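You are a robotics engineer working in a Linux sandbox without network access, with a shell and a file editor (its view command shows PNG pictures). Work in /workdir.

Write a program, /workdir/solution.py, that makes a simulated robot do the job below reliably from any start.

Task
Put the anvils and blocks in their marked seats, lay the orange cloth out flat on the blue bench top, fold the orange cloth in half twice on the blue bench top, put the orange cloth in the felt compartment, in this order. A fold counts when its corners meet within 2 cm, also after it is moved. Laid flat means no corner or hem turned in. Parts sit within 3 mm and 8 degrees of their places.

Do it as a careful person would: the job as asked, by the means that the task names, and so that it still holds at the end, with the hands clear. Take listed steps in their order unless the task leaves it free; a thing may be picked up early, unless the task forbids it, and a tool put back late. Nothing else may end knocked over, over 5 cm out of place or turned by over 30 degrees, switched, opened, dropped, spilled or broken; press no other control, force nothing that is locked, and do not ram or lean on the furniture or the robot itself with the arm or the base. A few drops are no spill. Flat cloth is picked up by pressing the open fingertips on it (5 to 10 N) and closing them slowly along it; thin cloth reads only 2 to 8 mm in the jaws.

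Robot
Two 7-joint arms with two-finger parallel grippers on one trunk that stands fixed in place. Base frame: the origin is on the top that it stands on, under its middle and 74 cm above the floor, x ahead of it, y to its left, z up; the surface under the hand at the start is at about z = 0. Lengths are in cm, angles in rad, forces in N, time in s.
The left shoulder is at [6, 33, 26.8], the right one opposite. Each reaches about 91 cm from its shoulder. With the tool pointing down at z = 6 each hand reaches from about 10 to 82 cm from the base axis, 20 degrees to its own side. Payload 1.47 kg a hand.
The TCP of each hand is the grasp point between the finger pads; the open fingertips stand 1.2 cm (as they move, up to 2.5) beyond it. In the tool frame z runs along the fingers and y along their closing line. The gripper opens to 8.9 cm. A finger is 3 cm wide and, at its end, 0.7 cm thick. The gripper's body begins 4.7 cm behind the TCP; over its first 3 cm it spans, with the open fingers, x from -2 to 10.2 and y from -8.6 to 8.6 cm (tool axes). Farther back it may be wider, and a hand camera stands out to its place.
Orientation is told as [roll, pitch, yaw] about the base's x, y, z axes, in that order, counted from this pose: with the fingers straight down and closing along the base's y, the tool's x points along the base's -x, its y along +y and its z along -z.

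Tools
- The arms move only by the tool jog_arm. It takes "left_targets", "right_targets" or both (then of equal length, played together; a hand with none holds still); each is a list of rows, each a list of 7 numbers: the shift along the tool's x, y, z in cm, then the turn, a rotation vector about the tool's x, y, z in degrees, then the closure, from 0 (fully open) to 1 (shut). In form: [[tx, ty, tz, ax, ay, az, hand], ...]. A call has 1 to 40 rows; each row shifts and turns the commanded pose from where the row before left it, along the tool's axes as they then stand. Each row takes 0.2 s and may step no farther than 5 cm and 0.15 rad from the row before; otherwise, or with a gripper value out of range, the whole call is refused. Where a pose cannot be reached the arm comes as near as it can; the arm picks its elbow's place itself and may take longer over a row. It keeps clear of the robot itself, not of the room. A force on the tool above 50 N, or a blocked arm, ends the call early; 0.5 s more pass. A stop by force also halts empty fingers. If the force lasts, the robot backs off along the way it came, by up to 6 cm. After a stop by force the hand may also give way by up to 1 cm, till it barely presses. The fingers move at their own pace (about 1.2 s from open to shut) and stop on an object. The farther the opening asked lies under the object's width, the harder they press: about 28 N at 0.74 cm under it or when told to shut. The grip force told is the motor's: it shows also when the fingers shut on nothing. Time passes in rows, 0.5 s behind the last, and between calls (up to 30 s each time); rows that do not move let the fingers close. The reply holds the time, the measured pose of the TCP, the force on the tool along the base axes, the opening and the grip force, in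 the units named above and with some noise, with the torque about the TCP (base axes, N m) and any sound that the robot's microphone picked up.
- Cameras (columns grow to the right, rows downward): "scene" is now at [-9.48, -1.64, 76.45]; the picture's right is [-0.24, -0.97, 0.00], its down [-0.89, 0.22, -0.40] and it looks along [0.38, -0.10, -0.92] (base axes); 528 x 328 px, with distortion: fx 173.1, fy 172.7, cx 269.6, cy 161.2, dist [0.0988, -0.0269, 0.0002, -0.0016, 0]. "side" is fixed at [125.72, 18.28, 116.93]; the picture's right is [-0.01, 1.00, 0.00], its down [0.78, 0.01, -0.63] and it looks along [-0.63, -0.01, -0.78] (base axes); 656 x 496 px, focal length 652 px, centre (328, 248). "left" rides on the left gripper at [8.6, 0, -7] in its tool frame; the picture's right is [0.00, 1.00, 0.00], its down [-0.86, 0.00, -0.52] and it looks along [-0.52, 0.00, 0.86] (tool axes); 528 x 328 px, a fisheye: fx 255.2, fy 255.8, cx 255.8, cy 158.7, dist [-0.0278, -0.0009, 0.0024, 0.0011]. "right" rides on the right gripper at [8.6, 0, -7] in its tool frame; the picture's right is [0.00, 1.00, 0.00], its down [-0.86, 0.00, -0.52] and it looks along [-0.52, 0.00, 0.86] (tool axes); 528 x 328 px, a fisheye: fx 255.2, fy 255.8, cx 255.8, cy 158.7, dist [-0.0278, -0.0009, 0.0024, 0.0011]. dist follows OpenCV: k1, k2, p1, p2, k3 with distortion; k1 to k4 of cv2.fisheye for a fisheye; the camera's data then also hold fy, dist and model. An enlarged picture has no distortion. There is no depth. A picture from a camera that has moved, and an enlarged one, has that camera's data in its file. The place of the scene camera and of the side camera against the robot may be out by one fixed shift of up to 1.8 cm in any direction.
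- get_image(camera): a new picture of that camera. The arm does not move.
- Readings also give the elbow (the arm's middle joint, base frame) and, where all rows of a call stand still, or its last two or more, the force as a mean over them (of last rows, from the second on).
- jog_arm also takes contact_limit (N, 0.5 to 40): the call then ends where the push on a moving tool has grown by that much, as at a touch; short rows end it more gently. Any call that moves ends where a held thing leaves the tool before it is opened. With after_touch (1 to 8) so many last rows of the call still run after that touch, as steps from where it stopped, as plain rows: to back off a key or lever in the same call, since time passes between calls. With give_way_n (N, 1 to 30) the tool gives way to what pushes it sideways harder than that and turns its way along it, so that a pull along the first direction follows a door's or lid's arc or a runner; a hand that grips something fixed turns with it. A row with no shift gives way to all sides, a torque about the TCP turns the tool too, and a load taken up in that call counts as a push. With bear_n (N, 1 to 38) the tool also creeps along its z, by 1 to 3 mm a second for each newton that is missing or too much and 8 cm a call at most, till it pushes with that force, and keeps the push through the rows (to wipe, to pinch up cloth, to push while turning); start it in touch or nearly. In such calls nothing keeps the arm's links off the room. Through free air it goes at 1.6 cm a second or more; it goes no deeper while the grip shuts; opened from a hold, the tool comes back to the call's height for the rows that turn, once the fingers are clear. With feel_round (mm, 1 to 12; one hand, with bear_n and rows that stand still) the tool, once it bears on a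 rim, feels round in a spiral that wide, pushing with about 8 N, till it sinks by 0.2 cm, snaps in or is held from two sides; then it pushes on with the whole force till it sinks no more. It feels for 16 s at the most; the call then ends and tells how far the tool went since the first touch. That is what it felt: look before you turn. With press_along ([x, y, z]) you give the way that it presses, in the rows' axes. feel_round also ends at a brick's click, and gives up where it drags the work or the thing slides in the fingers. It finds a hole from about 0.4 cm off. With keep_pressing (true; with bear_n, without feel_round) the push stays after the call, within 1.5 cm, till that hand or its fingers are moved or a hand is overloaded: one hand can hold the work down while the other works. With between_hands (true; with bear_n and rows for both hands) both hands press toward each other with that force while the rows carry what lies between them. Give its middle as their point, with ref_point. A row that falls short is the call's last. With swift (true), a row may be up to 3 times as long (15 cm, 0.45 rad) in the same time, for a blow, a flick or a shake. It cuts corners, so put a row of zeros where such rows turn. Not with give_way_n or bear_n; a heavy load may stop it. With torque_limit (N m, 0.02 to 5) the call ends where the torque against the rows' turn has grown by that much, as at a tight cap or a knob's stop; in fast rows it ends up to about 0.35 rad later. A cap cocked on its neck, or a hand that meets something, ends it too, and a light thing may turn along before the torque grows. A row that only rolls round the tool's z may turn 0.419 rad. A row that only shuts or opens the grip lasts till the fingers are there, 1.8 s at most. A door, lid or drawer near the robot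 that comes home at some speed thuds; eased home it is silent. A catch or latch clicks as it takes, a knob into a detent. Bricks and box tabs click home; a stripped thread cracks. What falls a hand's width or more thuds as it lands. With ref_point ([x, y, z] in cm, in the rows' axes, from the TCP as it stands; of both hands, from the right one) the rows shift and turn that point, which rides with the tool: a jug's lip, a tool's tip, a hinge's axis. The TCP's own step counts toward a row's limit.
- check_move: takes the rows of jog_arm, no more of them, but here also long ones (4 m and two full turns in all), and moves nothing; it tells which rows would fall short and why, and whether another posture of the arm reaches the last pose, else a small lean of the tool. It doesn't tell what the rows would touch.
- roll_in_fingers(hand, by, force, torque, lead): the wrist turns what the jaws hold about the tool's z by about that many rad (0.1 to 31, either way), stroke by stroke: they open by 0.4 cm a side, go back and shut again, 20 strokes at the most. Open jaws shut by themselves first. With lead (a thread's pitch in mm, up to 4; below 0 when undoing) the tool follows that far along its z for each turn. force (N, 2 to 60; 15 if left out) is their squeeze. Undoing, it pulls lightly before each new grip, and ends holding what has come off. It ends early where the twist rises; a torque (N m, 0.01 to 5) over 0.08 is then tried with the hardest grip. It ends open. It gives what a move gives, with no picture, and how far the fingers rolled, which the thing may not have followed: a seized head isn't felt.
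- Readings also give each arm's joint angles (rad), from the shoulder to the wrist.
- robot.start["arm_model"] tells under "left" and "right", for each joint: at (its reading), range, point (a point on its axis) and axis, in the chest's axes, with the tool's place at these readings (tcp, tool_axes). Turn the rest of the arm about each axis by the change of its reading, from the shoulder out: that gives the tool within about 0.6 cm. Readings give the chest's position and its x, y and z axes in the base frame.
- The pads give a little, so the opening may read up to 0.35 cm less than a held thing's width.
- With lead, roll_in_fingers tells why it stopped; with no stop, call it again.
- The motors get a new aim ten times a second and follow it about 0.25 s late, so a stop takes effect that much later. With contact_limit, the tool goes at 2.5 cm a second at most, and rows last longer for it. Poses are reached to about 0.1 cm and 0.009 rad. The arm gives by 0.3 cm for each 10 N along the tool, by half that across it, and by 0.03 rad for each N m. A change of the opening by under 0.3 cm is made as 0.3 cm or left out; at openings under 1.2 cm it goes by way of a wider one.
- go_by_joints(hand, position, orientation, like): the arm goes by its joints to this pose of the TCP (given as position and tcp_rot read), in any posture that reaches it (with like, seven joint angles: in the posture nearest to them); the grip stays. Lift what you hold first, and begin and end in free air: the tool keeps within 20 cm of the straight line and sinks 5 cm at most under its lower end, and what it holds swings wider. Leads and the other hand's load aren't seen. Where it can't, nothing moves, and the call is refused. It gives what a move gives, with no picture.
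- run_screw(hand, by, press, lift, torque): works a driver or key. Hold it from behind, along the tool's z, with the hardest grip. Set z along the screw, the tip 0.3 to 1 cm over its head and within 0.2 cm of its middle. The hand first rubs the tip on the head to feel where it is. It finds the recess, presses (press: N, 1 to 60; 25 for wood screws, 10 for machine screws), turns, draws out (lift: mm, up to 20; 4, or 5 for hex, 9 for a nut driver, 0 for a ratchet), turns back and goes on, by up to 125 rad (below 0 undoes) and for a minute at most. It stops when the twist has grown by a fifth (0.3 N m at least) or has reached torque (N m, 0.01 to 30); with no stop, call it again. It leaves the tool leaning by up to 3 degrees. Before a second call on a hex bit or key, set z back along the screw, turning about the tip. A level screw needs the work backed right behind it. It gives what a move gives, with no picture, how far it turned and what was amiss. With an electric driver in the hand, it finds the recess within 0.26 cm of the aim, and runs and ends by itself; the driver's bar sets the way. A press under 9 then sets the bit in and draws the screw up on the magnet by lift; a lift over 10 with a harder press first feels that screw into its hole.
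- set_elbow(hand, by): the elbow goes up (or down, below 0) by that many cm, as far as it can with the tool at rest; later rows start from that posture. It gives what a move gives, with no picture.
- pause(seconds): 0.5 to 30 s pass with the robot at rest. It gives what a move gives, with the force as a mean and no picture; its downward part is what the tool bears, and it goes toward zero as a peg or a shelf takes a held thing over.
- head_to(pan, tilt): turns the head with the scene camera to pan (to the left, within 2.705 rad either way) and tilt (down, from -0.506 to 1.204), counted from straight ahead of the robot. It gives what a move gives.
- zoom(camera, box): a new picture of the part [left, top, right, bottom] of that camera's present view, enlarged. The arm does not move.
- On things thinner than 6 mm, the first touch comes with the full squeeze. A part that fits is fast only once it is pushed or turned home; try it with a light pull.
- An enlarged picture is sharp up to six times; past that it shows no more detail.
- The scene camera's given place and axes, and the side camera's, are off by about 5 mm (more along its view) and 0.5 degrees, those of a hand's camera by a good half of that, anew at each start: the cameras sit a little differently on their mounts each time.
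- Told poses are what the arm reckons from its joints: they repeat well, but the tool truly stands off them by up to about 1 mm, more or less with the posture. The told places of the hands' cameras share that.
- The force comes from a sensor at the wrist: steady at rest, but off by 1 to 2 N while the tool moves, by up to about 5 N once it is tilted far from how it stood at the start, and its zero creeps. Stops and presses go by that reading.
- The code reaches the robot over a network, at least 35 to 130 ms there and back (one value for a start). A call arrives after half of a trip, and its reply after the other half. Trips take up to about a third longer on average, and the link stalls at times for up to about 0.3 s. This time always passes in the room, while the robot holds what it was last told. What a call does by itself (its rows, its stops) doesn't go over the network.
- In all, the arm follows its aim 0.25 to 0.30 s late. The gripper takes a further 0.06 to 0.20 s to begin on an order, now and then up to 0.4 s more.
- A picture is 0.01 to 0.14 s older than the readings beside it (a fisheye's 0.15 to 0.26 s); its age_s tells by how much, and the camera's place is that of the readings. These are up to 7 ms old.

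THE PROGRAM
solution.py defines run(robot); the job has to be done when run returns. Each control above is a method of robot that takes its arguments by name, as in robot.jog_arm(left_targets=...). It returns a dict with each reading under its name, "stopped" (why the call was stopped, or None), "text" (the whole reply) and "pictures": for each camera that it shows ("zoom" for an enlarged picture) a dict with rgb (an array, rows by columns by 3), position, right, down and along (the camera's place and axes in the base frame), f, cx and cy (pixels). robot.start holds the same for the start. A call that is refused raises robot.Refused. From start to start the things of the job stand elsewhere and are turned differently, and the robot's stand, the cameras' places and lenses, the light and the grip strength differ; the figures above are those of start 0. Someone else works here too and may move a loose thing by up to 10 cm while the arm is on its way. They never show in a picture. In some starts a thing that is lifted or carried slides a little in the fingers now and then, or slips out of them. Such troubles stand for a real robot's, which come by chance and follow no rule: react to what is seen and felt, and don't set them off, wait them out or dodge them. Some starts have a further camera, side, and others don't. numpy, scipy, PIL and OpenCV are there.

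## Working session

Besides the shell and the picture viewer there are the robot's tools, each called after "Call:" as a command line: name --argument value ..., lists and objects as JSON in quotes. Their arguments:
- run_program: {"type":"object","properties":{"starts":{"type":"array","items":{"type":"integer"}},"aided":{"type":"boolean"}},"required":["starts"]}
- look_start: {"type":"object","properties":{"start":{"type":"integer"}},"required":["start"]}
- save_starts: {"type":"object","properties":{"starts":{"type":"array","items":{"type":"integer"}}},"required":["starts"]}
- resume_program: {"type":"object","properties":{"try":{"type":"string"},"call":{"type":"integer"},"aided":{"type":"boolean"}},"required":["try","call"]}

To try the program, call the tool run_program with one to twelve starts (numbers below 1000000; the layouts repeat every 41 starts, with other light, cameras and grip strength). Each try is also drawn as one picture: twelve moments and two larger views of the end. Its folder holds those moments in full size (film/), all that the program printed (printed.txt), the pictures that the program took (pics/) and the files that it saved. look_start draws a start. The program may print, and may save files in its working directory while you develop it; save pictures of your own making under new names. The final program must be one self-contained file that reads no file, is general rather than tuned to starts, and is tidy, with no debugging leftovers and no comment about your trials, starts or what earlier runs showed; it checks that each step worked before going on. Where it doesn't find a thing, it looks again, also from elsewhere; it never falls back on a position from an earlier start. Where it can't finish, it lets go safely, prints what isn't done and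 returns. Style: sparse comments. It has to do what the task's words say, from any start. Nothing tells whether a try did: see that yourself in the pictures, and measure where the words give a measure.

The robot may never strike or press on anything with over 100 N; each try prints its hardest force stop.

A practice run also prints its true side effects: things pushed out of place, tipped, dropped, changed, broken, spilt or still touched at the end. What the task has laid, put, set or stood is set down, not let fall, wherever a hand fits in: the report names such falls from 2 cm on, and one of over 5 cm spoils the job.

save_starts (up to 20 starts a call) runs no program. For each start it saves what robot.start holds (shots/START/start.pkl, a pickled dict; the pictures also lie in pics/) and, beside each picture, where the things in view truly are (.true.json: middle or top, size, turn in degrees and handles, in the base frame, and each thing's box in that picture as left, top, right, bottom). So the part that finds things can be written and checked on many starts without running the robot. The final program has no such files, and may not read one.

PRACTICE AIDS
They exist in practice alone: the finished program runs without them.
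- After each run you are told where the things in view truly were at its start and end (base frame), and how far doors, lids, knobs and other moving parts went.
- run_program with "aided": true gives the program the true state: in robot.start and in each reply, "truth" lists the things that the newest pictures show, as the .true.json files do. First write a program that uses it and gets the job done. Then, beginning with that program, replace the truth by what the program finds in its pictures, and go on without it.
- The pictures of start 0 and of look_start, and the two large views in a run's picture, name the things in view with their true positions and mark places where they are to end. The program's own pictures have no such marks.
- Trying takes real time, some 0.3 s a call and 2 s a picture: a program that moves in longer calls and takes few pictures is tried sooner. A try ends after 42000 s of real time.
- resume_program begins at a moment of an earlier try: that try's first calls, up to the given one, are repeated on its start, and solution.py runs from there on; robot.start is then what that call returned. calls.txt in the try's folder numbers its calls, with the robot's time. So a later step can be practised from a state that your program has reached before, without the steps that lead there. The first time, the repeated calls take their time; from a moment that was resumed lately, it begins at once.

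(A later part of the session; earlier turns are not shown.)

```bash
cd /workdir/src; cat cloth.py
```

```text
CLOTH_SIDE, LAYER = 31.2, 0.11
GAPE, FINGER_IN, ON_HEM = 4.3, 1.7, 0.9


def cloth_mask(view, site):
    """The cloth's pixels; against the wood of the case only its full colour tells it apart."""
    tones, pixels = colours(view.rgb), pixel_grid(view.size)[::2, ::2]
    ground = view.on_level(pixels, 0)
    felt = np.all([np.abs(site.case.inv()(view.on_level(pixels, z)) - FELT)[..., :2] < FELT_HALF - 0.3 for z in (FELT[2], CASE_TOP)], (0, 3))
    wood, near = (mask.repeat(2, 0).repeat(2, 1) for mask in
                  (hidden(CASE.placed(site.case), view.pose.p, ground, 0.8) & ~felt, site.bench.depth(ground) > -60))
    plain = is_orange(view.rgb) & near & ~wood
    hue, saturation, value = np.median(tones[:, plain], 1) if plain.sum() > 3000 else (27, 0.72, 0.9)
    full = (np.abs(tones[0] - hue) < 5) & (tones[1] > 0.86 * saturation) & (tones[2] > 0.6 * value) & near
    return ndimage.binary_opening(plain | ndimage.binary_opening(full, np.ones((7, 7))), iterations=2)


class Outline:
    """The cloth's outline on the bench, anticlockwise in even steps; its marks are where it bends."""

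    STEP = 0.25

    def __init__(self, view, pixels, z):
        points = view.on_level(pixels, z) * [1, 1, 0]
        if cv2.contourArea(np.float32(points[:, :2]), True) < 0:
            points = points[::-1]
        points = ndimage.gaussian_filter1d(points, 1.5, 0, mode="wrap")
        way = np.cumsum(norm(points - np.roll(points, 1, 0)))
        steps = np.arange(0, way[-1], self.STEP)
        self.points = np.array([np.interp(steps, way, c, period=way[-1]) for c in points.T]).T
        self.view, self.z = view, z
        self.share, self.middle = area(self.points) / CLOTH_SIDE ** 2, (self.points.min(0) + self.points.max(0)) / 2
        ahead, behind = np.roll(self.points, -8, 0) - self.points, self.points - np.roll(self.points, 8, 0)
        bend = wrap(heading(ahead.T) - heading(behind.T))
        self.marks = np.flatnonzero((bend == ndimage.maximum_filter1d(bend, 21, mode="wrap")) & (bend > 0.3))
        self.corners = max(combinations(self.marks, 4), key=lambda four: area(self.at(four)), default=(0, 1, 2, 3))
        self.sides = list(zip(self.corners, np.roll(self.corners, -1)))

    def at(self, marks):
        return self.points[np.asarray(marks) % len(self.points)]

    def depth(self, point):
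        return cv2.pointPolygonTest(np.float32(self.points[:, :2]), (float(point[0]), float(point[1])), True)

    def edges(self, mark, near=3, far=20):
        """The directions in which the outline leaves a mark, ahead and behind."""
        return unit(self.at([mark + far, mark - far]) - self.at([mark + near, mark - near]))

    def angle(self, mark, near=3, far=20):
        ahead, behind = self.edges(mark, near, far)
        return (heading(behind) - heading(ahead)) % (2 * np.pi)

    def shading(self, mark):
        """How unevenly the cloth is lit just inside a mark."""
        patch = self.at(mark) + (pixel_grid([30, 30]) * 0.1 + 0.6) @ self.edges(mark, 1, 14) + UP * self.z
        tone = np.log(blur(sample(self.view.rgb, self.view.project(patch)).mean(-1), 1.5) + 5)
        return np.hypot(*np.gradient(tone, 0.1)).mean()

    def neatness(self, mark):
        """The log odds that a mark is one of the cloth's own corners, lying flat."""
        bluntness = max(self.angle(mark, 0, 5) - 1.85, 0)
        return 1.8 - 3.8 * bluntness - 2 * abs(self.angle(mark, 2, 12) - np.pi / 2) - 4 * self.shading(mark)

    def length(self, first, last):
        return norm(self.at(last) - self.at(first))

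    def facing(self, first, last):
        return unit(np.cross(self.at(last) - self.at(first), UP))

    def stretch(self, first, last):
        return self.at(first + np.arange((last - first) % len(self.points) + 1))

    def waviness(self, first, last):
        return np.abs((self.stretch(first, last) - self.at(first)) @ self.facing(first, last)).max()

    def is_rectangle(self, long, short, tolerance):
        lengths = sorted(self.length(*side) for side in self.sides)
        return (np.abs(np.subtract(lengths, [short, short, long, long])).max() < tolerance
                and max(self.waviness(*side) for side in self.sides) < tolerance)

    def faulty_corners(self, bluntest):
        """Those corners of the best fitting square that the cloth does not fill, each with its diagonal and what is cut off."""
        yaw = np.angle(sum(np.exp(4j * heading(self.facing(*side))) for side in self.sides)) / 4
        ways, points, faults = np.array([level(yaw + k * np.pi / 2) for k in range(4)]), self.points - self.middle, []
        for pair in zip(ways, np.roll(ways, 1, 0)):
            corner, diagonal = np.percentile(points @ np.transpose(pair), 86, 0) @ pair, unit(sum(pair))
            mark = (points @ diagonal).argmax()
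            cut = (corner - points[mark]) @ diagonal
            if cut > 1.4 or self.angle(mark, 0, 8) > bluntest:
                faults.append((self.middle + corner, diagonal, cut))
        return faults

    def is_flat(self, bluntest):
        return self.share > 0.95 and self.is_rectangle(CLOTH_SIDE - 0.4, CLOTH_SIDE - 0.4, 1.4) and not self.faulty_corners(bluntest)


def upright_reach(height):
    return np.sqrt(62.5 ** 2 - height ** 2) + 7.4


def lean_to_reach(shoulder, tips, stretch=0.0):
    """How far, and which way, the fingers must lean outward to get to a place."""
    out = at_height(tips - shoulder, 0)
    return unit(out) * max(norm(out) - upright_reach(tips[2]) - stretch, 0) / 26


def hands_apart(tools, shoulders):
    balls, radii = np.array([[0, 0, -11], [0, 0, -22], [8, 0, -10]]), np.array([5.5, 5.0, 2.9])
    gaps = norm(tools["left"](balls)[:, None] - tools["right"](balls)) - radii - radii[:, None]
    forearms = [norm((np.linspace(tools[h].p, shoulders[h], 30) - tools[OTHER[h]](balls[1]))[:, :2]).min() for h in HANDS]
    return gaps.min() > 0.5 and min(forearms) > 10.5


def glide(waypoints, pace=3.4):
    """Stations along the waypoints, smoothed over the time of one swing of the hanging cloth."""
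    way = np.r_[0, np.cumsum(norm(np.diff(waypoints, axis=0) * [1, 1, 1, 28, 3]) + 1e-6)]
    steps = np.clip(np.arange(-2, way[-1] // pace + 5) * way[-1] / (way[-1] // pace + 1), 0, way[-1])
    return np.array([np.convolve(np.interp(steps, way, c), np.ones(4) / 4, "valid") for c in np.transpose(waypoints)]).T


class Hold:
    """One pinch, or two side by side, that move as one.

    A pinch is given by its mouth, where the inner finger stands, and the way from there to the outer finger.
    A station is the mouths' middle, the heading of that way, and how much each hand is still turned to its own.
    """

    def __init__(self, rig, pinches, cameras, gape, sweep=1):
        self.rig, self.hands, self.gape, self.sweep = rig, list(pinches), gape, sweep
        self.depth, self.pinching = gape + ON_HEM, self.hands
        middle, outward = np.mean(list(pinches.values()), 0)
        line = pinches["left"][0] - middle if len(pinches) == 2 else np.cross(UP, outward)
        self.side = np.sign(np.cross(outward, line)[2])
        self.span, self.ground = 2 * norm(pinches["left"][0] - middle), middle[2]
        self.station = np.array([*middle, heading(line) - self.side * np.pi / 2, 1])
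        self.yaws = {h: -camera * self.side * np.pi / 2 for h, camera in zip(pinches, cameras)}
        self.skews = {h: wrap(heading(way) - self.station[3]) for h, (_, way) in pinches.items()}
        self.rise, self.descent, self.idle, self.neat, self.trusts = [], [], {}, False, {}

    def widen(self, by):
        self.gape, self.depth = self.gape + by, self.depth + by
        self.station[:3] -= by * level(self.station[3])

    def at(self, point, z, outward=None):
        spin = 0 if outward is None else wrap(heading(outward) - self.station[3])
        return np.array([*at_height(point, z), self.station[3] + spin, 0])

    def mouth(self, hand, station):
        return station[:3] + level(station[3] + self.side * np.pi / 2) * SIDE[hand] * self.span / 2

    def tools(self, station):
        tools = {}
        for h in self.hands:
            tips, yaw = self.mouth(h, station), station[3] + station[4] * self.skews[h] + self.yaws[h]
            tools[h] = tips_at(tips, tool_axes(yaw, lean_to_reach(self.rig.shoulder[h], tips)))
        return tools

    def jaws(self, hand, width):
        """The tool at the present station with both fingertips down; for reach it may only lean sideways."""
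        facing = self.station[3] + self.station[4] * self.skews[hand]
        mouth, outward, sideways = self.mouth(hand, self.station), level(facing), level(facing + np.pi / 2)
        need = max((lean_to_reach(self.rig.shoulder[hand], mouth + outward * by, 0.7) for by in (0, self.sweep * self.gape / 2)), key=norm)
        roll = np.clip(need @ need / (need @ sideways + 1e-9), -0.6, 0.6)
        tips = mouth + outward * self.sweep * width / 2 + UP * 1.4 * abs(roll)
        return tips_at(tips, tool_axes(facing + self.yaws[hand], sideways * roll), width)

    def hang(self, top):
        shares = [[0, 0, 0.1, 0, 0], [0.1, 0.1, 0.35, 0.1, 0.3], [0.75, 0.75, 1, 0.9, 1], [1] * 5]
        self.rise = list(self.station + (top - self.station) * shares)
        return self

    def lay(self, end, forward, drop, travel):
        """Plan to hang the cloth up, drop long, and to draw it out over travel to the end."""
        steep = min(drop - 6, travel - 11)
        self.descent = [self.at(end - forward * left, z, forward) for left, z in ((steep + 4, steep + 3), (3, 3), (0, 2.5))]
        return self.hang(self.at(end - forward * travel, drop + 4.5, forward))

    def feasible(self, obstacles):
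        rig, stations = self.rig, glide([self.station, *self.rise, *self.descent], 6)
        path = [{h: self.jaws(h, self.gape) for h in self.hands}] + [self.tools(s) for s in stations]
        for h, tool in path[0].items():
            twists = np.unwrap([rig.wrist_turn(h, tools[h]) for tools in path])
            leans = [norm(tool_lean(tools[h].R)) for tools in path]
            nearest = min(norm((tools[h].p - rig.shoulder[h])[:2]) for tools in path)
            if np.abs(twists).max() > (2.8 if self.span > 16 else 3.45 if self.span else 2.97) or leans[0] > 0.36 or max(leans) > 0.7 or nearest < 25.5:
                debug("no", h, np.abs(twists).max(), leans[0], max(leans), nearest)
                return False
            if gap(obstacles, tool(gripper_points(self.gape)) + UP * 0.8) < 0.5:
                debug("no", h, "gap")
                return False
        return len(self.hands) == 1 or all(hands_apart(tools, rig.shoulder) for tools in path)


class ClothWork:
    """Looking at the cloth, pinching it, carrying it and setting it down."""

    def __init__(self, site):
        self.site, self.rig = site, site.rig
        self.along, self.across = site.case.R[:, 0], site.case.R[:, 1]
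        self.obstacles = CASE.placed(site.case) + ROBOT_FEET
        shoulder = site.case.inv()(self.rig.shoulder["right"])
        self.middle = site.case([max(shoulder[0] + 55.5, 17) + CLOTH_SIDE / 2, shoulder[1] + 7, 0])
        self.last_seen, self.missed = self.place(6, -5), []
        self.brink = self.find_brink(self.look_from_above(self.place(0, -20), 20), -5)
        debug("brink", self.brink, site.case.inv()(self.middle))

    def place(self, along, across):
        return self.middle + along * self.along + across * self.across

    def way(self, degrees):
        return level(heading(self.along) + np.radians(degrees))

    def look_from_above(self, middle, radius):
        rig, height = self.rig, min(1.6 * radius + 6, 45)
        out = at_height(middle + (0.3 * height - 6.5) * self.across - rig.shoulder["left"], 0)
        over = at_height(rig.shoulder["left"] + unit(out) * np.clip(norm(out), 22, upright_reach(height)), height)
        aside = self.site.case([-8 if norm(middle - self.site.case.p) < 16 else 4, -19, 21])
        goals = {"left": Pose(over, tool_axes(heading(-self.across))), "right": Pose(aside, tool_axes(heading(self.way(225))))}
        if not rig.move({h: rig.route(h, goal, 10) for h, goal in goals.items()}, FULL_OPEN, step=4.8, swing=0.14, rest=2):
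            for hand in HANDS[::-1]:
                rig.travel(hand, goals[hand])
        return rig.close_up("left", at_height(middle, 0), radius)

    def find_brink(self, view, spot):
        """How far across the bench its free edge lies: at the first marked change of colour, going outward."""
        offsets = np.arange(-17, -40, -0.05)
        strip = self.place(spot + np.arange(-7, 12, 0.5)[:, None], offsets[:, None, None])
        pixels = view.project(strip)
        clear = view.inside(pixels) & (sample(blur(cloth_mask(view, self.site), 2), pixels) < 0.01)
        clear &= ~hidden(view.fingers, view.pose.p, strip, 0.4)
        tones = np.log(sample(blur(view.rgb, 1), pixels) + 10)
        steps = np.where(clear[4:] & clear[:-4], norm(tones[4:] - tones[:-4]), 0)
        steps = np.percentile(ndimage.gaussian_filter1d(steps, 3, 0), 60, 1)
        marked = (steps == ndimage.maximum_filter1d(steps, 21)) & (steps > np.clip(0.3 * steps.max(), 0.035, 0.055))
        if not marked.any():
            raise Trouble("the bench's edge was not found")
        debug("steps", steps[marked].round(3), np.median(steps))
        return offsets[marked.argmax() + 2]

    def look(self, radius=25, z=0.2):
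        """The cloth's whole outline, looked for first where it was left."""
        spots = [self.last_seen, self.place(12, -8), self.site.case(FELT), self.place(5, 18), self.place(28, 5)]
        for _ in range(8):
            if not spots:
                break
            view = self.look_from_above(spots.pop(0), radius)
            found = blobs(cloth_mask(view, self.site))
            outline = found and Outline(view, found[0], z)
            if outline and outline.share > 0.04:
                debug("look", dict(keep=1, view=view, outline=outline.points, case=self.site.case, z=z), outline.share * 973.44, np.array([(outline.length(*s), outline.waviness(*s), outline.angle(s[0], 0, 8)) for s in outline.sides]).T.round(1).tolist(), cloth_truth(self))
                self.last_seen = outline.middle
                if in_sight(view, outline.points + UP * z, 4).mean() > 0.995:
                    return outline
                spots.insert(0, outline.middle)
            radius = 29
        raise Trouble("the cloth was not found")

    def first_feasible(self, holds):
        for hold in holds:
            if sum(norm(hold.station[:3] - place) < 1.5 for place in self.missed) < 2 and hold.feasible(self.obstacles):
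                return hold

    def touch_down(self, hold, width, routes):
        """Follow the routes down until the fingertips just bear."""
        rig = self.rig
        hold.idle = {h: rig.force(h)[2] for h in routes}
        if not rig.move(routes, width, step=4.8, swing=0.14, rest=2):
            raise Trouble("the fingers did not get down to the bench")
        for _ in range(3):
            light = [h for h in routes if rig.force(h)[2] - hold.idle[h] < 1]
            if light:
                rig.stroke({h: [UP * -0.18] * 3 for h in light}, [width] * 3)
        debug("down", {h: (rig.force(h), np.array(rig.state[h + "_wrist_torque"]) @ rig.pose(h).R) for h in routes}, list(hold.idle.values()))

    def press_on(self, hold, width):
        tools = {h: hold.jaws(h, width) for h in hold.pinching}
        self.touch_down(hold, width, {h: self.rig.route(h, tool.shifted(UP * 3), 11) + [tool.shifted(UP * z) for z in (1.6, 0.8, 0.3, -0.06)]
                                      for h, tool in tools.items()})

    def knead(self, hold, widths, force, shifts=None):
        """Work the jaws under a steady push while each inner fingertip keeps its place, but for the shifts."""
        rig, ways = self.rig, {}
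        for h in hold.pinching:
            start = hold.jaws(h, rig.opening[h]).p + UP * 0.05 * (force + hold.idle[h] - rig.force(h)[2])
            ways[h] = np.array([hold.jaws(h, width).p - start for width in widths]) + (shifts[h] if shifts else 0)
        rig.stroke(ways, list(widths))

    def pinch(self, hold, thickest=2.0, thinnest=0.0):
        """Press the open fingertips on the cloth and close them along it, so that it rises between them in a ridge.

        A ridge that stands across the jaws, or lacks a layer, is let out and made again, of another size.
        """
        rig, hands = self.rig, hold.pinching
        self.missed.append(hold.station[:3].copy())
        for wider in (0.6, -1.0, None):
            self.press_on(hold, hold.gape)
            self.knead(hold, np.r_[np.linspace(hold.gape, 0, int(2 * hold.gape) + 1), 0, 0], 9)
            debug("closed", hold.gape, [(rig.width(h), float(rig.force(h)[2])) for h in hands])
            if max(map(rig.width, hands)) < thickest or not wider:
                rig.stroke(dict.fromkeys(hands, np.outer([0.4, 1.0, 1.7], UP)), [0] * 3)
                hold.station[2] += 1.2
                debug("pinched", [rig.width(h) for h in hands], [round(float(norm(tool_lean(rig.pose(h).R))), 2) for h in hands])
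                if min(map(rig.width, hands)) > max(thinnest if wider else 0, 1.1 * LAYER):
                    self.missed = []
                    return
                self.land(hold, 0)
                wider = thinnest and wider
            self.unpinch(hold, hold.gape)
            if not wider:
                raise Trouble("the fingers did not catch the cloth")
            hold.widen(wider)

    def unpinch(self, hold, width):
        """Open under a push, which draws the pinched ridge flat again."""
        lifts = np.outer([0] * 9 + [0.6, 2, 4], UP)
        self.knead(hold, np.r_[0, np.linspace(1.2, width, 6), [width] * 5], 5, dict.fromkeys(hold.pinching, lifts))

    def holds(self, hand):
        return self.rig.opening[hand] == 0 and self.rig.width(hand) > 0.6 * LAYER

    def follow(self, hold, stations, **options):
        path = [hold.tools(s) for s in stations]
        arrived = self.rig.move({h: [tools[h] for tools in path] for h in hold.hands}, step=4.9, swing=0.145, **options)
        hold.station = stations[-1 if arrived else np.argmin([norm(tools["left"].p - self.rig.pose("left").p) for tools in path])]
        return arrived

    def carry(self, hold, waypoints, pace=3.4, **options):
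        if not self.follow(hold, glide([hold.station, *waypoints], pace), **options) or not all(map(self.holds, hold.hands)):
            debug("lost", hold.station, [self.rig.width(h) for h in hold.hands])
            self.put_down(hold)
            raise Trouble("the cloth did not stay in the fingers")
        debug("peek", self, hold.station[:3], [self.rig.width(h) for h in hold.hands])

    def put_down(self, hold):
        """Lower what is still held onto the free part of the bench."""
        if any(map(self.holds, hold.hands)):
            spot, height = hold.station[:3], hold.station[2]
            if height > 13 or any(gap(self.obstacles, tool(gripper_points(6))) < 1 for tool in hold.tools(hold.at(spot, 1.5)).values()):
                spot = self.place(0, 10)
            self.follow(hold, glide([hold.station, hold.at(spot, min(height, 12)), hold.at(spot, 1.5)]))
        self.last_seen = hold.station[:3]

    def land(self, hold, back=0.6):
        """Set the pinches down a little backward, so that the edge before them lies outward."""
        way = UP * (hold.station[2] - hold.ground) + back * level(hold.station[3])
        hold.station = hold.station - np.r_[way, 0, 0]
        self.touch_down(hold, 0, {h: [hold.jaws(h, 0).shifted(way * s - UP * 0.03) for s in (0.75, 0.45, 0.2, 0)] for h in hold.pinching})

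    def let_go(self):
        """Open the shut hands and draw them back; one that is pitched over rises as its lower finger comes down."""
        widths, back = np.array([1.5, 3, 4.5, 6, 6, 6, 6, 6]), np.array([0, 0, 0, 0, 0, 0, 1, 3])
        axes = {h: self.rig.pose(h).R for h in HANDS if self.rig.opening[h] == 0}
        if axes:
            self.rig.stroke({h: np.outer(widths * (0.02 + abs(R[2, 1]) / 2), UP) - np.outer(back, R[:, 2]) for h, R in axes.items()}, list(widths))
```

```bash
cd /workdir/src; cat spread.py; cat parts.py
```

```text
class Spreading(ClothWork):
    """Opens the cloth out by hanging it up and drawing it out on the bench, again and again."""

    def __init__(self, site):
        super().__init__(site)
        self.trail, self.held = None, []

    def trust(self, outline, mark):
        """How likely a mark is at one of the cloth's own corners; the one that hung lowest always is."""
        odds = outline.neatness(mark) - 0.5
        if self.trail is not None:
            odds += 2.5 * np.exp(((outline.at(mark) - outline.points) @ self.trail).min() / 4)
        former = [0.75 * trust for place, trust in self.held if mark == min(outline.marks, key=lambda m: norm(outline.at(m) - place))]
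        return max([1 / (1 + np.exp(-odds))] + former)

    def was_held(self, outline, marks):
        return len(self.held) == 2 and all(norm(outline.at(marks) - place).min() < 7 for place, _ in self.held)

    def single_holds(self, outline, marks):
        """Pinches for the left hand: at those of the marks that look most like corners, else anywhere on the cloth."""
        spots = []
        for trust, mark in sorted(((self.trust(outline, m), m) for m in marks), reverse=True):
            inward = unit(outline.edges(mark).sum(0))
            spots.append((trust, outline.at(mark) + inward * 5.8, -inward))
        inner = [p for p in Plan(outline.middle, 15, 2.5).points.reshape(-1, 3) if outline.depth(p) > 2]
        for point in sorted(inner, key=outline.depth, reverse=True):
            spots += [(0, at_height(point, z), way) for z in (0, FELT[2]) for way in (self.along, self.across)]
        for (trust, mouth, outward), camera in product(spots, (1, -1)):
            if outline.depth(mouth) > 1:
                hold = Hold(self.rig, {"left": (mouth, outward)}, [camera], GAPE)
                hold.trusts = {"left": trust}
                debug("note", hold, "D", trust, self.site.case.inv()(mouth))
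                yield hold.lay(self.place(15, 16), self.way(48), 36, 43)

    def corner_pinch(self, outline, mark, leaving, chord, sense, depth):
        """The pinch next to a mark on the edge that leaves it."""
        along = level(heading(chord) + np.clip(wrap(heading(leaving) - heading(chord)), -0.6, 0.6))
        inward = np.cross(UP, along) * sense
        for shift in np.arange(FINGER_IN - 0.2, 7, 0.5):
            mouth = outline.at(mark) + along * shift + inward * depth
            if outline.depth(mouth) > 0.4:
                break
        return mouth, -inward

    def edge_holds(self, outline, first, last, gape):
        """The ways to take the outline's stretch between two marks by its ends."""
        chord = outline.at(last) - outline.at(first)
        pinches = [self.corner_pinch(outline, first, outline.edges(first)[0], chord, 1, gape + ON_HEM),
                   self.corner_pinch(outline, last, outline.edges(last)[1], -chord, -1, gape + ON_HEM)]
        for order, cameras in product((1, -1), ((1, 1), (-1, 1), (1, -1))):
            hold = Hold(self.rig, dict(zip(HANDS, pinches[::order])), cameras, gape)
            hold.trusts = {h: self.trust(outline, mark) for h, mark in zip(HANDS, (first, last)[::order])}
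            yield hold

    def over_brink(self, hold, outward, drop, end):
        """Plan to hang the cloth beside the bench and to draw it up over the edge, which wipes its lower hem straight."""
        hold.descent = [hold.at(self.place(0, self.brink + by), z, outward) for by, z in ((-5, drop), (-5, drop - 8), (4, 0.7 * drop - 5))] + end
        return hold.hang(hold.at(self.place(0, self.brink - 2), drop + 4, outward))

    def on_bench(self, hold):
        forward, overhang = -hold.side * self.across, max(hold.span + 2 * FINGER_IN - CLOTH_SIDE, 0)
        drop = np.hypot(CLOTH_SIDE - hold.depth, CLOTH_SIDE - hold.span)
        return hold.lay(self.place(overhang / 2, 1) + 14 * forward, forward, drop, 35)

    def rough_holds(self, outline):
        """Two-handed holds on a cloth that is still doubled, those first that are most likely on one hem."""
        trust, edges = {m: self.trust(outline, m) for m in outline.marks}, []
        for a, b in product(outline.marks, repeat=2):
            length, way = outline.length(a, b), len(outline.stretch(a, b)) * outline.STEP
            if 17 < length < CLOTH_SIDE + 2 and way < min(1.5 * length, CLOTH_SIDE + 9) and max(trust[a], trust[b]) > 0.4:
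                whole = np.exp(-((CLOTH_SIDE - length) / 7) ** 2 - outline.waviness(a, b) / 3)
                if not self.was_held(outline, (a, b)):
                    edges.append((trust[a] + trust[b] + max(trust[a], trust[b]) + 1.2 * whole, a, b))
        for merit, a, b in sorted(edges, reverse=True):
            if merit > max(edges)[0] - 0.9:
                for hold in self.edge_holds(outline, a, b, 4.0):
                    hold.neat = min(outline.neatness(a), outline.neatness(b)) > 0.3 and outline.length(a, b) > CLOTH_SIDE - 2.5
                    edge = hold.neat and hold.side < 0
                    debug("note", hold, "R" + "-+"[int(hold.side < 0)] + "e" * int(edge), merit, hold.trusts, self.site.case.inv()(outline.at([a, b]))[:, :2].ravel(), hold.span, max(edges)[0])
                    yield self.ironed(hold) if edge else self.on_bench(hold)

    def ironed(self, hold):
        outward = -hold.side * self.across
        return self.over_brink(hold, outward, CLOTH_SIDE - hold.depth, [hold.at(self.place(0, v), z, outward) for v, z in ((5, 4), (12, 2.5))])

    def hem_holds(self, outline, tries):
        """Holds on a hem of a cloth that lies nearly open. Taking the hem next to the case turns it a quarter round each time."""
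        options = []
        for side in outline.sides:
            neatness = min(outline.neatness(side[0]), outline.neatness(side[1]), 1)
            merit = neatness - 0.6 * max(abs(outline.length(*side) - CLOTH_SIDE) - 1.4, 0) - 0.8 * outline.facing(*side) @ self.along
            for hold in self.edge_holds(outline, *side, GAPE):
                hold.neat = True
                options.append((max(merit, -1) + 0.01 * merit - (0.3 * hold.side + 0.9 * self.was_held(outline, side)) * tries, hold))
        for merit, hold in sorted(options, key=lambda option: -option[0]):
            if hold.side < 0:
                debug("note", hold, "He", merit, np.degrees(hold.station[3] - heading(self.along)), hold.span)
                yield self.ironed(hold)
            debug("note", hold, "H" + "-+"[int(hold.side < 0)], merit, np.degrees(hold.station[3] - heading(self.along)), hold.span)
            yield self.on_bench(hold)

    def tighten(self, hold):
        """Draw the hands apart until the cloth is taut between them or a whole hem long."""
        rig, full = self.rig, CLOTH_SIDE - 2 * FINGER_IN
        if len(hold.pinching) == 2 and hold.span < full - 0.6:
            hold.span = full
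            taut = not self.follow(hold, [hold.station], contact_limit=3.5)
            tips = [rig.pose(h)([0, 0, tip_reach(0)]) for h in HANDS]
            hold.span = norm(tips[0] - tips[1]) - 0.5 * taut
            debug("tightened", taut, hold.span, {h: (rig.force(h), rig.width(h)) for h in HANDS})

    def lay_out(self, hold):
        debug("ACT", *hold.note)
        self.pinch(hold)
        self.trail, self.held = None, []
        single = max(self.rig.width(h) for h in hold.hands) < 2.5 * LAYER
        self.carry(hold, hold.rise[:-1])
        self.tighten(hold)
        self.carry(hold, hold.rise[-1:] + hold.descent)
        if hold.neat and single:
            self.land(hold)
            self.unpinch(hold, hold.gape + 1)
        else:
            self.follow(hold, glide([hold.station, hold.at(hold.station[:3] - 0.6 * level(hold.station[3]), 1.3)]))
            self.let_go()
        self.trail = unit(at_height(hold.rise[-1] - hold.station, 0))
        self.held = [(hold.mouth(h, hold.station) - 3 * self.trail, trust) for h, trust in hold.trusts.items()]
        self.last_seen = hold.station[:3] + (12 if len(hold.hands) == 1 else 9) * self.trail

    def smooth(self, corner, outward, cut):
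        """Open the jaws on the cloth just inside a corner, so that one fingertip wipes it flat."""
        rig, pinch = self.rig, (corner - np.clip(2 * cut + 1.3, 4, 6) * outward, outward)
        holds = [Hold(rig, {"left": pinch}, [camera], 8.4, sweep=0) for camera in (1, -1)]
        hold = self.first_feasible(sorted(holds, key=lambda h: abs(rig.wrist_turn("left", h.jaws("left", 0)) - rig.last_joint("left"))))
        if hold:
            debug("ACT", "i", self.site.case.inv()(corner))
            self.press_on(hold, 0)
            lifts = np.outer([0] * 14 + [0.6, 2, 4], UP)
            self.knead(hold, np.r_[0, np.linspace(1.2, hold.gape, 11), [hold.gape] * 5], 4, {"left": lifts})

    def spread(self, usable):
        """Lay the cloth out until it is flat and usable gives a hold on it."""
        doubled, opened, stuck, smoothed = 0, 0, 0, False
        for _ in range(36):
            outline, bluntest = self.look(), np.pi if smoothed else 2.1
            hold = outline.is_flat(bluntest) and usable(outline)
            if hold:
                return hold
            faults = outline.faulty_corners(bluntest)
            smoothed = outline.share > 0.92 and 0 < len(faults) < 3 and max(cut for *_, cut in faults) < 3.5 and not smoothed
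            if not smoothed:
                if outline.share > 0.76:
                    opened += 1
                    hold = opened <= 6 and self.first_feasible(self.hem_holds(outline, opened))
                elif outline.share > 0.3 or self.held:
                    doubled += 1
                    hold = doubled <= 5 and self.first_feasible(self.rough_holds(outline))
                if not hold:
                    stuck = stuck % 2 + (doubled > 2 and outline.share < 0.5)
                    doubled, opened, hold = 0, 0, self.first_feasible(self.single_holds(outline, outline.marks if stuck < 2 else []))
                if not hold:
                    raise Trouble("the cloth is out of reach")
            try:
                if hold:
                    self.lay_out(hold)
                else:
                    for fault in faults:
                        self.smooth(*fault)
            except Trouble as trouble:
                debug("TROUBLE", str(trouble))
                self.let_go()
        raise Trouble("the cloth would not lie flat")


def shoulder_height(name):
    """The level, in a part's own frame, that is flush with the case's top when it is seated."""
    return CASE_TOP - SEATS[name][2]


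def grasps(name):
    """Ways to hold a part: the tool's pose in the part's frame, the width, and the share of its side under the pads."""
    body = SHAPES[name].solids[0]
    low, high = shoulder_height(name), body.pose.p[2] + body.half[2]
    side = np.stack(np.meshgrid(np.linspace(-1, 1, 7) * (0.3 if body.round else 1.3), 0, np.linspace(low, high, 9)), -1)
    for pitch in np.radians(np.arange(-180, 180, 7.5)):
        R = turn([0, pitch, 0]) @ TOOL_DOWN
        corner = 1.55 * abs(np.sin(pitch))
        for x in np.arange(-1.5, 1.6, 0.3):
            tips = Pose([x, 0, low + corner + 0.14 if abs(pitch) < 1.6 else high - corner - 0.25], R)
            on_pad = tips.inv()(side)
            cover = np.mean((np.abs(on_pad[..., 0]) < 1.45) & (on_pad[..., 2] < 0)) - 0.03 * abs(x)
            if cover > 0.35 and (abs(x) < 0.7 or corner > 0.3):
                for spin in spins(24 if body.round else 4, 2 * np.pi):
                    width = 2 * (body.half[0] if body.round else np.abs(spin[:, 1]) @ body.half)
                    yield Pose(R=spin) @ tips_at(tips.p, R, width), round(width, 1), cover


def awkwardness(R):
    return (np.pi - tilt_of(R)) ** 2 + 2 * min(R[2, 0], 0) ** 2 + 2 * R[2, 1] ** 2


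class Seating:
    """Puts the anvils and the blocks in their seats."""

    def __init__(self, site):
        self.site, self.rig = site, site.rig
        self.parts, self.seated, self.doubted, self.failed = {}, {}, {}, []
        self.take_in(site.measure("right", site.views_of_parts))

    def take_in(self, views):
        site, self.views = self.site, views
        site.views += views[::2]
        site.bench = Bench(site.views, site.case)
        seated = {name: site.case @ pose for name, pose in self.seated.items()}
        self.parts = find_parts(views, site.case, site.bench, list(SHAPES), seated)
        debug("found", self, views)

    def search(self, name, last_seen):
        spots = [self.site.case([u, v, 2]) for u, v in ((1, -12), (20, -14), (-14, -12), (5, 8))]
        for middle in ([] if last_seen is None else [at_height(last_seen + spots[0], 4) / 2]) + spots:
            views = self.site.views_of_parts(middle=middle)
            self.site.refit("right", views)
            self.take_in(views)
            if name in self.parts:
                return
        raise Trouble(f"the {name} was not found")

    def obstacles(self, name):
        others = [s for other, pose in self.parts.items() if other != name for s in SHAPES[other].placed(pose)]
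        return CASE.placed(self.site.case) + others

    def note_if_seated(self, name, pose, case):
        local = case.inv() @ pose
        turned = 0 if SHAPES[name] is FLAT_ANVIL else wrap(2 * heading(local.R[:, 0])) / 2
        debug("seat error", name, local.p - SEATS[name], np.degrees([tilt_of(local.R), turned]))
        if norm(local.p - SEATS[name]) < 0.26 and max(tilt_of(local.R), abs(turned)) < np.radians(5):
            self.seated[name] = local
        return name in self.seated

    def at_rest(self, name, pose):
        """The measured pose, set right by what the part stands in or on."""
        shape, case = SHAPES[name], self.site.case
        upright = turn(UP * heading(pose.R[:, 0]))
        for stand in STANDS:
            place = case(stand.pose([0, 0, stand.half[2] - shoulder_height(name)]))
            if shape is not BLOCK and norm(pose.p - place) < 0.6 and tilt_of(pose.R) < 0.2:
                return Pose(place, upright)
        if shape is BLOCK and tilt_of(pose.R) < 0.08:
            pose = Pose(pose.p, upright)
        rises = [z for z in np.arange(-0.2, 0.45, 0.04) if gap(CASE.placed(case), pose(shape.points) + UP * z) > 0.01]
        return pose.shifted(UP * rises[0]) if rises and rises[0] > -0.2 else pose

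    def free_felt(self, name):
        spots = self.site.case(FELT + np.array([[0, 0, 0], [5, 0, 0], [-5, 0, 0], [0, 5, 0]]))
        return max(spots, key=lambda spot: min([7] + [norm(p.p - spot) for n, p in self.parts.items() if n != name]))

    def goals(self, name):
        """Lists of poses to take the part to, best first: its seat, else the felt, to be gripped anew there."""
        shape, case = SHAPES[name], self.site.case
        ways = {FLAT_ANVIL: 6, VEE_ANVIL: 2, BLOCK: 1}[shape]
        yield [case @ Pose(SEATS[name], spin) for spin in spins(ways, 2 * np.pi)]
        for tilt in (0, 90) if shape is BLOCK else (0, 68, 90):
            if tilt == 0 or np.radians(tilt + 10) < tilt_of(self.parts[name].R):
                R = turn([0, np.radians(tilt), 0])
                yield [Pose(self.free_felt(name) - UP * (shape.points @ R[2]).min(), spin @ R) for spin in spins(8, 2 * np.pi)]

    def options(self, name, goals):
        rig, holds, options = self.rig, [], []
        for grasp, width, cover in grasps(name):
            pick = self.parts[name] @ grasp
            if max(pick.R[2, 2], (goals[0].R @ grasp.R)[2, 2]) < -0.47 and abs(pick.R[2, 1]) < 0.6:
                repeats = sum(norm(pick.p - f.p) < 2 and np.trace(pick.R.T @ f.R) > 2.7 for f in self.failed)
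                cost = awkwardness(pick.R) + 1.6 * awkwardness(goals[0].R @ grasp.R) - 1.5 * cover + repeats
                holds.append((cost, grasp, pick, width))
        for cost, grasp, pick, width in sorted(holds, key=lambda hold: hold[0])[:1000]:
            for goal, hand in product(goals, HANDS):
                place = goal @ grasp
                twists = [rig.wrist_turn(hand, pose) for pose in (pick, place)]
                spans = [norm((pose([0, 0, -25]) - rig.shoulder[hand])[:2]) for pose in (pick, place)]
                if max(map(abs, twists)) < 2.75 and 13 < min(spans) and max(spans) < 72:
                    strain = (0.04 * abs(twists[0] - twists[1]) + 0.2 * sum(max(abs(t) - 2.2, 0) for t in twists)
                              + 0.05 * sum(max(24 - s, s - 64, 0) for s in spans) + 0.5 * (hand == "left"))
                    options.append((cost + strain, hand, pick, place, width, goal))
        return sorted(options, key=lambda option: option[0])

    def plan(self, name):
        """The easiest free way to take the part on: hand, tool pose, width, opening and the part's goal."""
        rig, obstacles, skins, rooms = self.rig, self.obstacles(name) + ROBOT_FEET, {}, {}

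        def room(pose, width, rise=0.0):
            if width not in skins:
                skins[width] = gripper_points(width)
            if (pose, width, rise) not in rooms:
                rooms[pose, width, rise] = gap(obstacles, withdrawn(pose, rise)(skins[width]))
            return rooms[pose, width, rise]

        for goals in self.goals(name):
            options, beyond = self.options(name, goals), []
            for spare, margin in ((2.0, 0.13), (1.2, 0.1), (0.7, 0.03)):
                for cost, hand, pick, place, width, goal in options:
                    if spare > 1 and cost > options[0][0] + 1.6 / spare:
                        break
                    if any(room(pick, width + w, z) < margin for w, z in ((0, 0), (spare + 0.3, 0), (spare / 2, 0), (spare, 1.5))):
                        continue
                    if any(room(place, width + w, z) < m for w, z, m in ((0, 0, 0.03), (1.1, 0, 0.03), (1.1, 0.5, 0.25))):
                        continue
                    if any(h == hand and np.trace(a.T @ pick.R) + np.trace(b.T @ place.R) > 5.75 for h, a, b in beyond):
                        continue
                    rig.park(OTHER[hand])
                    if rig.reaches(hand, rig.route(hand, pick) + [pick.shifted(UP * 7), place.shifted(UP * 4), place]):
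                        debug("plan", name, hand, cost, options[0][0], spare, len(options), np.degrees(np.pi - np.array([tilt_of(pick.R), tilt_of(place.R)])), width, self.site.case.inv()(goal.p))
                        return hand, pick, width, width + spare, goal
                    beyond.append((hand, pick.R, place.R))
        raise Trouble(f"there is no free way to grip the {name}")

    def confirm(self, name, hand):
        """Look at the part from close by; it may have been moved since it was found."""
        shape, pose, screens = SHAPES[name], self.parts[name], self.obstacles(name)
        view = self.rig.close_up(hand, pose.p, 4.5)
        seen, agreement = fit_pose([view], shape, pose, screens)
        debug("confirm", name, view, pose, seen, agreement)
        again = name in self.doubted and norm(self.doubted[name] - pose.p) < 0.4
        if agreement < (0.2 if again else 0.4) or norm(np.cross(seen.p - pose.p, unit(pose.p - view.pose.p))) > 0.5:
            self.doubted[name] = pose.p
            raise Trouble(f"the {name} is no longer where it was")
        return self.at_rest(name, fit_pose([view] + self.views, shape, pose, screens, slack=[0.01] + [0.1] * len(self.views))[0])

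    def pick_up(self, name, hand, pick, width, opening):
        """Grip the part; gives its pose in the tool's frame."""
        rig = self.rig
        rig.travel(hand, withdrawn(pick, 5.5), FULL_OPEN - 1)
        pose = self.confirm(name, hand)
        pick = pick.shifted(pose.p - self.parts[name].p)
        self.failed.append(pick)
        rig.move({hand: withdrawn(pick, 4.5)}, opening, rest=2)
        rig.move({hand: pick}, step=0.45, contact_limit=6)
        if norm(rig.pose(hand).p - pick.p) > 0.35:
            raise Trouble(f"the fingers did not get round the {name}")
        rig.grip(hand, width - 1.0, rows=6, rest=2)
        debug("gripped", name, rig.width(hand), width, rig.force(hand))
        if abs(rig.width(hand) - width + 0.15) > 0.4:
            raise Trouble(f"the {name} is not properly in the fingers")
        held = rig.pose(hand).inv() @ pose
        squeezed = (pick.inv() @ self.parts[name]).R[1] if SHAPES[name] is BLOCK else unit(held.R[1] * [1, 1, 0])
        return Pose(held.p * [1, 0, 1], turn(np.cross(held.R @ squeezed, [0, 1, 0])) @ held.R)

    def carry(self, name, hand, held, goal):
        rig, obstacles = self.rig, self.obstacles(name)
        width, here, there = rig.width(hand), rig.pose(hand), goal @ held.inv()
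        points = np.vstack([gripper_points(width), held(SHAPES[name].points)])
        for height in np.arange(max(here.p[2] + 2.8, there.p[2]), 25, 0.5):
            route = [Pose(at_height(end.p, height), end.R) for end in (here, here, there, there)]
            if all(gap(obstacles, pose(points)) > 1.2 for leg in rig.path(hand, route, 1.5, 0.15)[1:] for pose in leg):
                break
        arrived = rig.move({hand: [here.shifted(UP * z) for z in (0.3, 0.9, 1.8)] + route + [there]}, step=2.5, swing=0.11, rest=2)
        if not arrived or rig.width(hand) < width - 0.45:
            raise Trouble(f"the {name} did not stay in the fingers")

    def look_at_seat(self, name, hand, pose):
        """A close picture of the part at its seat, and the case's pose as that picture shows it."""
        view = self.rig.close_up(hand, pose.p, 7.5)
        screens = self.obstacles(name)[len(CASE.solids):] + SHAPES[name].placed(pose)
        case, agreement = fit_pose([view], SEAT_ROW, self.site.case, screens, freedom=np.eye(6)[[0, 1, 2, 5]])
        debug("seat row", name, view, self.site.case, case, agreement)
        return view, case if agreement > 0.55 else None

    def aim(self, name, hand, held, goal):
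        """See how the part sits in the fingers; gives that and the goal, both as the camera has them."""
        shape, tool = SHAPES[name], self.rig.pose(hand)
        pose = tool @ held
        view, case = self.look_at_seat(name, hand, pose)
        if case is None:
            return held, None
        axes = [tool.R[:, 1]] + [pose.R[:, 2]] * (shape is VEE_ANVIL)
        freedom = np.vstack([np.eye(6)[:3], *[np.pad(axis, (3, 0)) for axis in axes]])
        seen, agreement = fit_pose([view], shape, pose, freedom=freedom)
        if agreement < SURE:
            guesses = [Pose(pose.p - UP * drop + tool.R[:, 0] * aside, turn(axes[0] * swing) @ pose.R)
                       for drop in (0, 0.5, 1.0) for aside in (-0.4, 0, 0.4) for swing in (-0.2, 0, 0.2)]
            seen, agreement = max((fit_pose([view], shape, g, freedom=freedom) for g in guesses), key=lambda fit: fit[1])
        debug("in hand", name, view, pose, seen, agreement)
        if agreement < 0.35:
            return held, goal
        return tool.inv() @ seen, case @ self.site.case.inv() @ goal

    def lower(self, hand, target):
        """Straight down until the part bears; gives how far above the target the tool has stopped."""
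        here = self.rig.pose(hand)
        self.rig.move({hand: Pose(at_height(here.p, target.p[2] - 0.25), here.R)}, step=0.25, contact_limit=10)
        debug("lowered", self.rig.pose(hand).p - target.p, self.rig.force(hand), self.rig.width(hand))
        return self.rig.pose(hand).p[2] - target.p[2]

    def ease_in(self, hand, radius):
        """Small circles under a light push, so that the seat's chamfer guides the part in."""
        here = self.rig.pose(hand)
        circles = [here.shifted(level(4 * np.pi * s) * radius - UP * 0.4 * min(2 * s, 1)) for s in np.arange(1, 17) / 16]
        self.rig.move({hand: circles + [here.shifted(-UP * 0.4)]}, rest=2)
        debug("eased", self.rig.pose(hand).p - here.p, self.rig.force(hand))

    def insert(self, name, hand, held, goal):
        rig = self.rig
        depth = shoulder_height(name) - SHAPES[name].foot
        self.carry(name, hand, held, goal.shifted(UP * (depth + 0.9)))
        for attempt in range(3):
            held, seat = self.aim(name, hand, held, goal)
            if seat is None:
                break
            target = seat @ held.inv()
            above = target.shifted(UP * (depth + 0.4))
            correction = norm((above.p - rig.pose(hand).p)[:2]) + 4 * norm(rotvec(above.R.T @ rig.pose(hand).R))
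            rig.move({hand: above}, step=0.5, swing=0.05, rest=3)
            if correction > 0.7 and attempt == 0:
                continue
            left = self.lower(hand, target)
            for radius in (0.14, 0.24):
                if left > 0.3:
                    self.ease_in(hand, radius)
                    left = self.lower(hand, target)
            if not self.holds(hand):
                raise Trouble(f"the {name} did not stay in the fingers")
            if left < 0.45 * depth:
                return
            rig.move({hand: rig.pose(hand).shifted(UP * (depth + 0.8 - left))}, step=0.5, rest=2)
        self.set_down(name, hand, held, Pose(self.free_felt(name) - UP * SHAPES[name].foot, goal.R))
        self.let_go(hand)
        raise Trouble(f"the {name} did not go into its seat")

    def set_down(self, name, hand, held, goal):
        self.carry(name, hand, held, goal.shifted(UP * 1.2))
        self.lower(hand, goal @ held.inv())

    def holds(self, hand):
        return self.rig.width(hand) > self.rig.opening[hand] + 0.4

    def let_go(self, hand):
        rig = self.rig
        if self.holds(hand):
            rig.grip(hand, rig.width(hand) + 1.2, rows=6, rest=2)
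        rig.move({hand: [withdrawn(rig.pose(hand), z) for z in (0.3, 1.0, 4.0)]}, step=1.5, rest=2)

    def transfer(self, name):
        rig = self.rig
        self.parts[name] = self.at_rest(name, self.parts[name])
        hand, pick, width, opening, goal = self.plan(name)
        final = norm(goal.p - self.site.case(SEATS[name])) < 1
        try:
            held = self.pick_up(name, hand, pick, width, opening)
            (self.insert if final else self.set_down)(name, hand, held, goal)
        except Trouble:
            if self.holds(hand):
                rig.move({hand: Pose(at_height(rig.pose(hand).p, 2), rig.pose(hand).R)}, step=0.4, contact_limit=5)
            raise
        finally:
            self.let_go(hand)
        self.failed.pop()
        self.parts[name] = goal
        if final:
            rig.grip(hand, FULL_OPEN - 1)
            self.check_seat(name, hand, goal)

    def check_seat(self, name, hand, goal):
        """One picture tells little about distance, so a small miss along the line of sight is let pass."""
        view, case = self.look_at_seat(name, hand, goal)
        if case:
            goal = case @ self.site.case.inv() @ goal
            seen, agreement = fit_pose([view], SHAPES[name], goal, self.obstacles(name))
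            debug("seated", name, view, goal, seen, agreement)
            sight = unit(goal.p - view.pose.p)
            if agreement > SURE:
                self.note_if_seated(name, seen.shifted(sight * np.clip((goal.p - seen.p) @ sight, -0.4, 0.4)), case)

    def run(self):
        tries, last_seen = dict.fromkeys(SHAPES, 0), {}
        while len(self.seated) < len(SHAPES):
            name = min((n for n in SHAPES if n not in self.seated), key=lambda n: tries[n] // 3)
            if tries[name] >= 9:
                raise Trouble("not seated: " + ", ".join(n for n in SHAPES if n not in self.seated))
            tries[name] += 1
            try:
                if name not in self.parts:
                    self.search(name, last_seen.get(name))
                if not self.note_if_seated(name, self.parts[name], self.site.case):
                    self.transfer(name)
            except Trouble as trouble:
                print(trouble)
                debug("TROUBLE", str(trouble))
            if name in self.parts and name not in self.seated:
                last_seen[name] = self.parts.pop(name).p


def withdrawn(tool, distance):
    """The tool raised in the plane of its pads."""
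    return tool.shifted(unit(UP - tool.R[:, 1] * tool.R[2, 1]) * distance)
```

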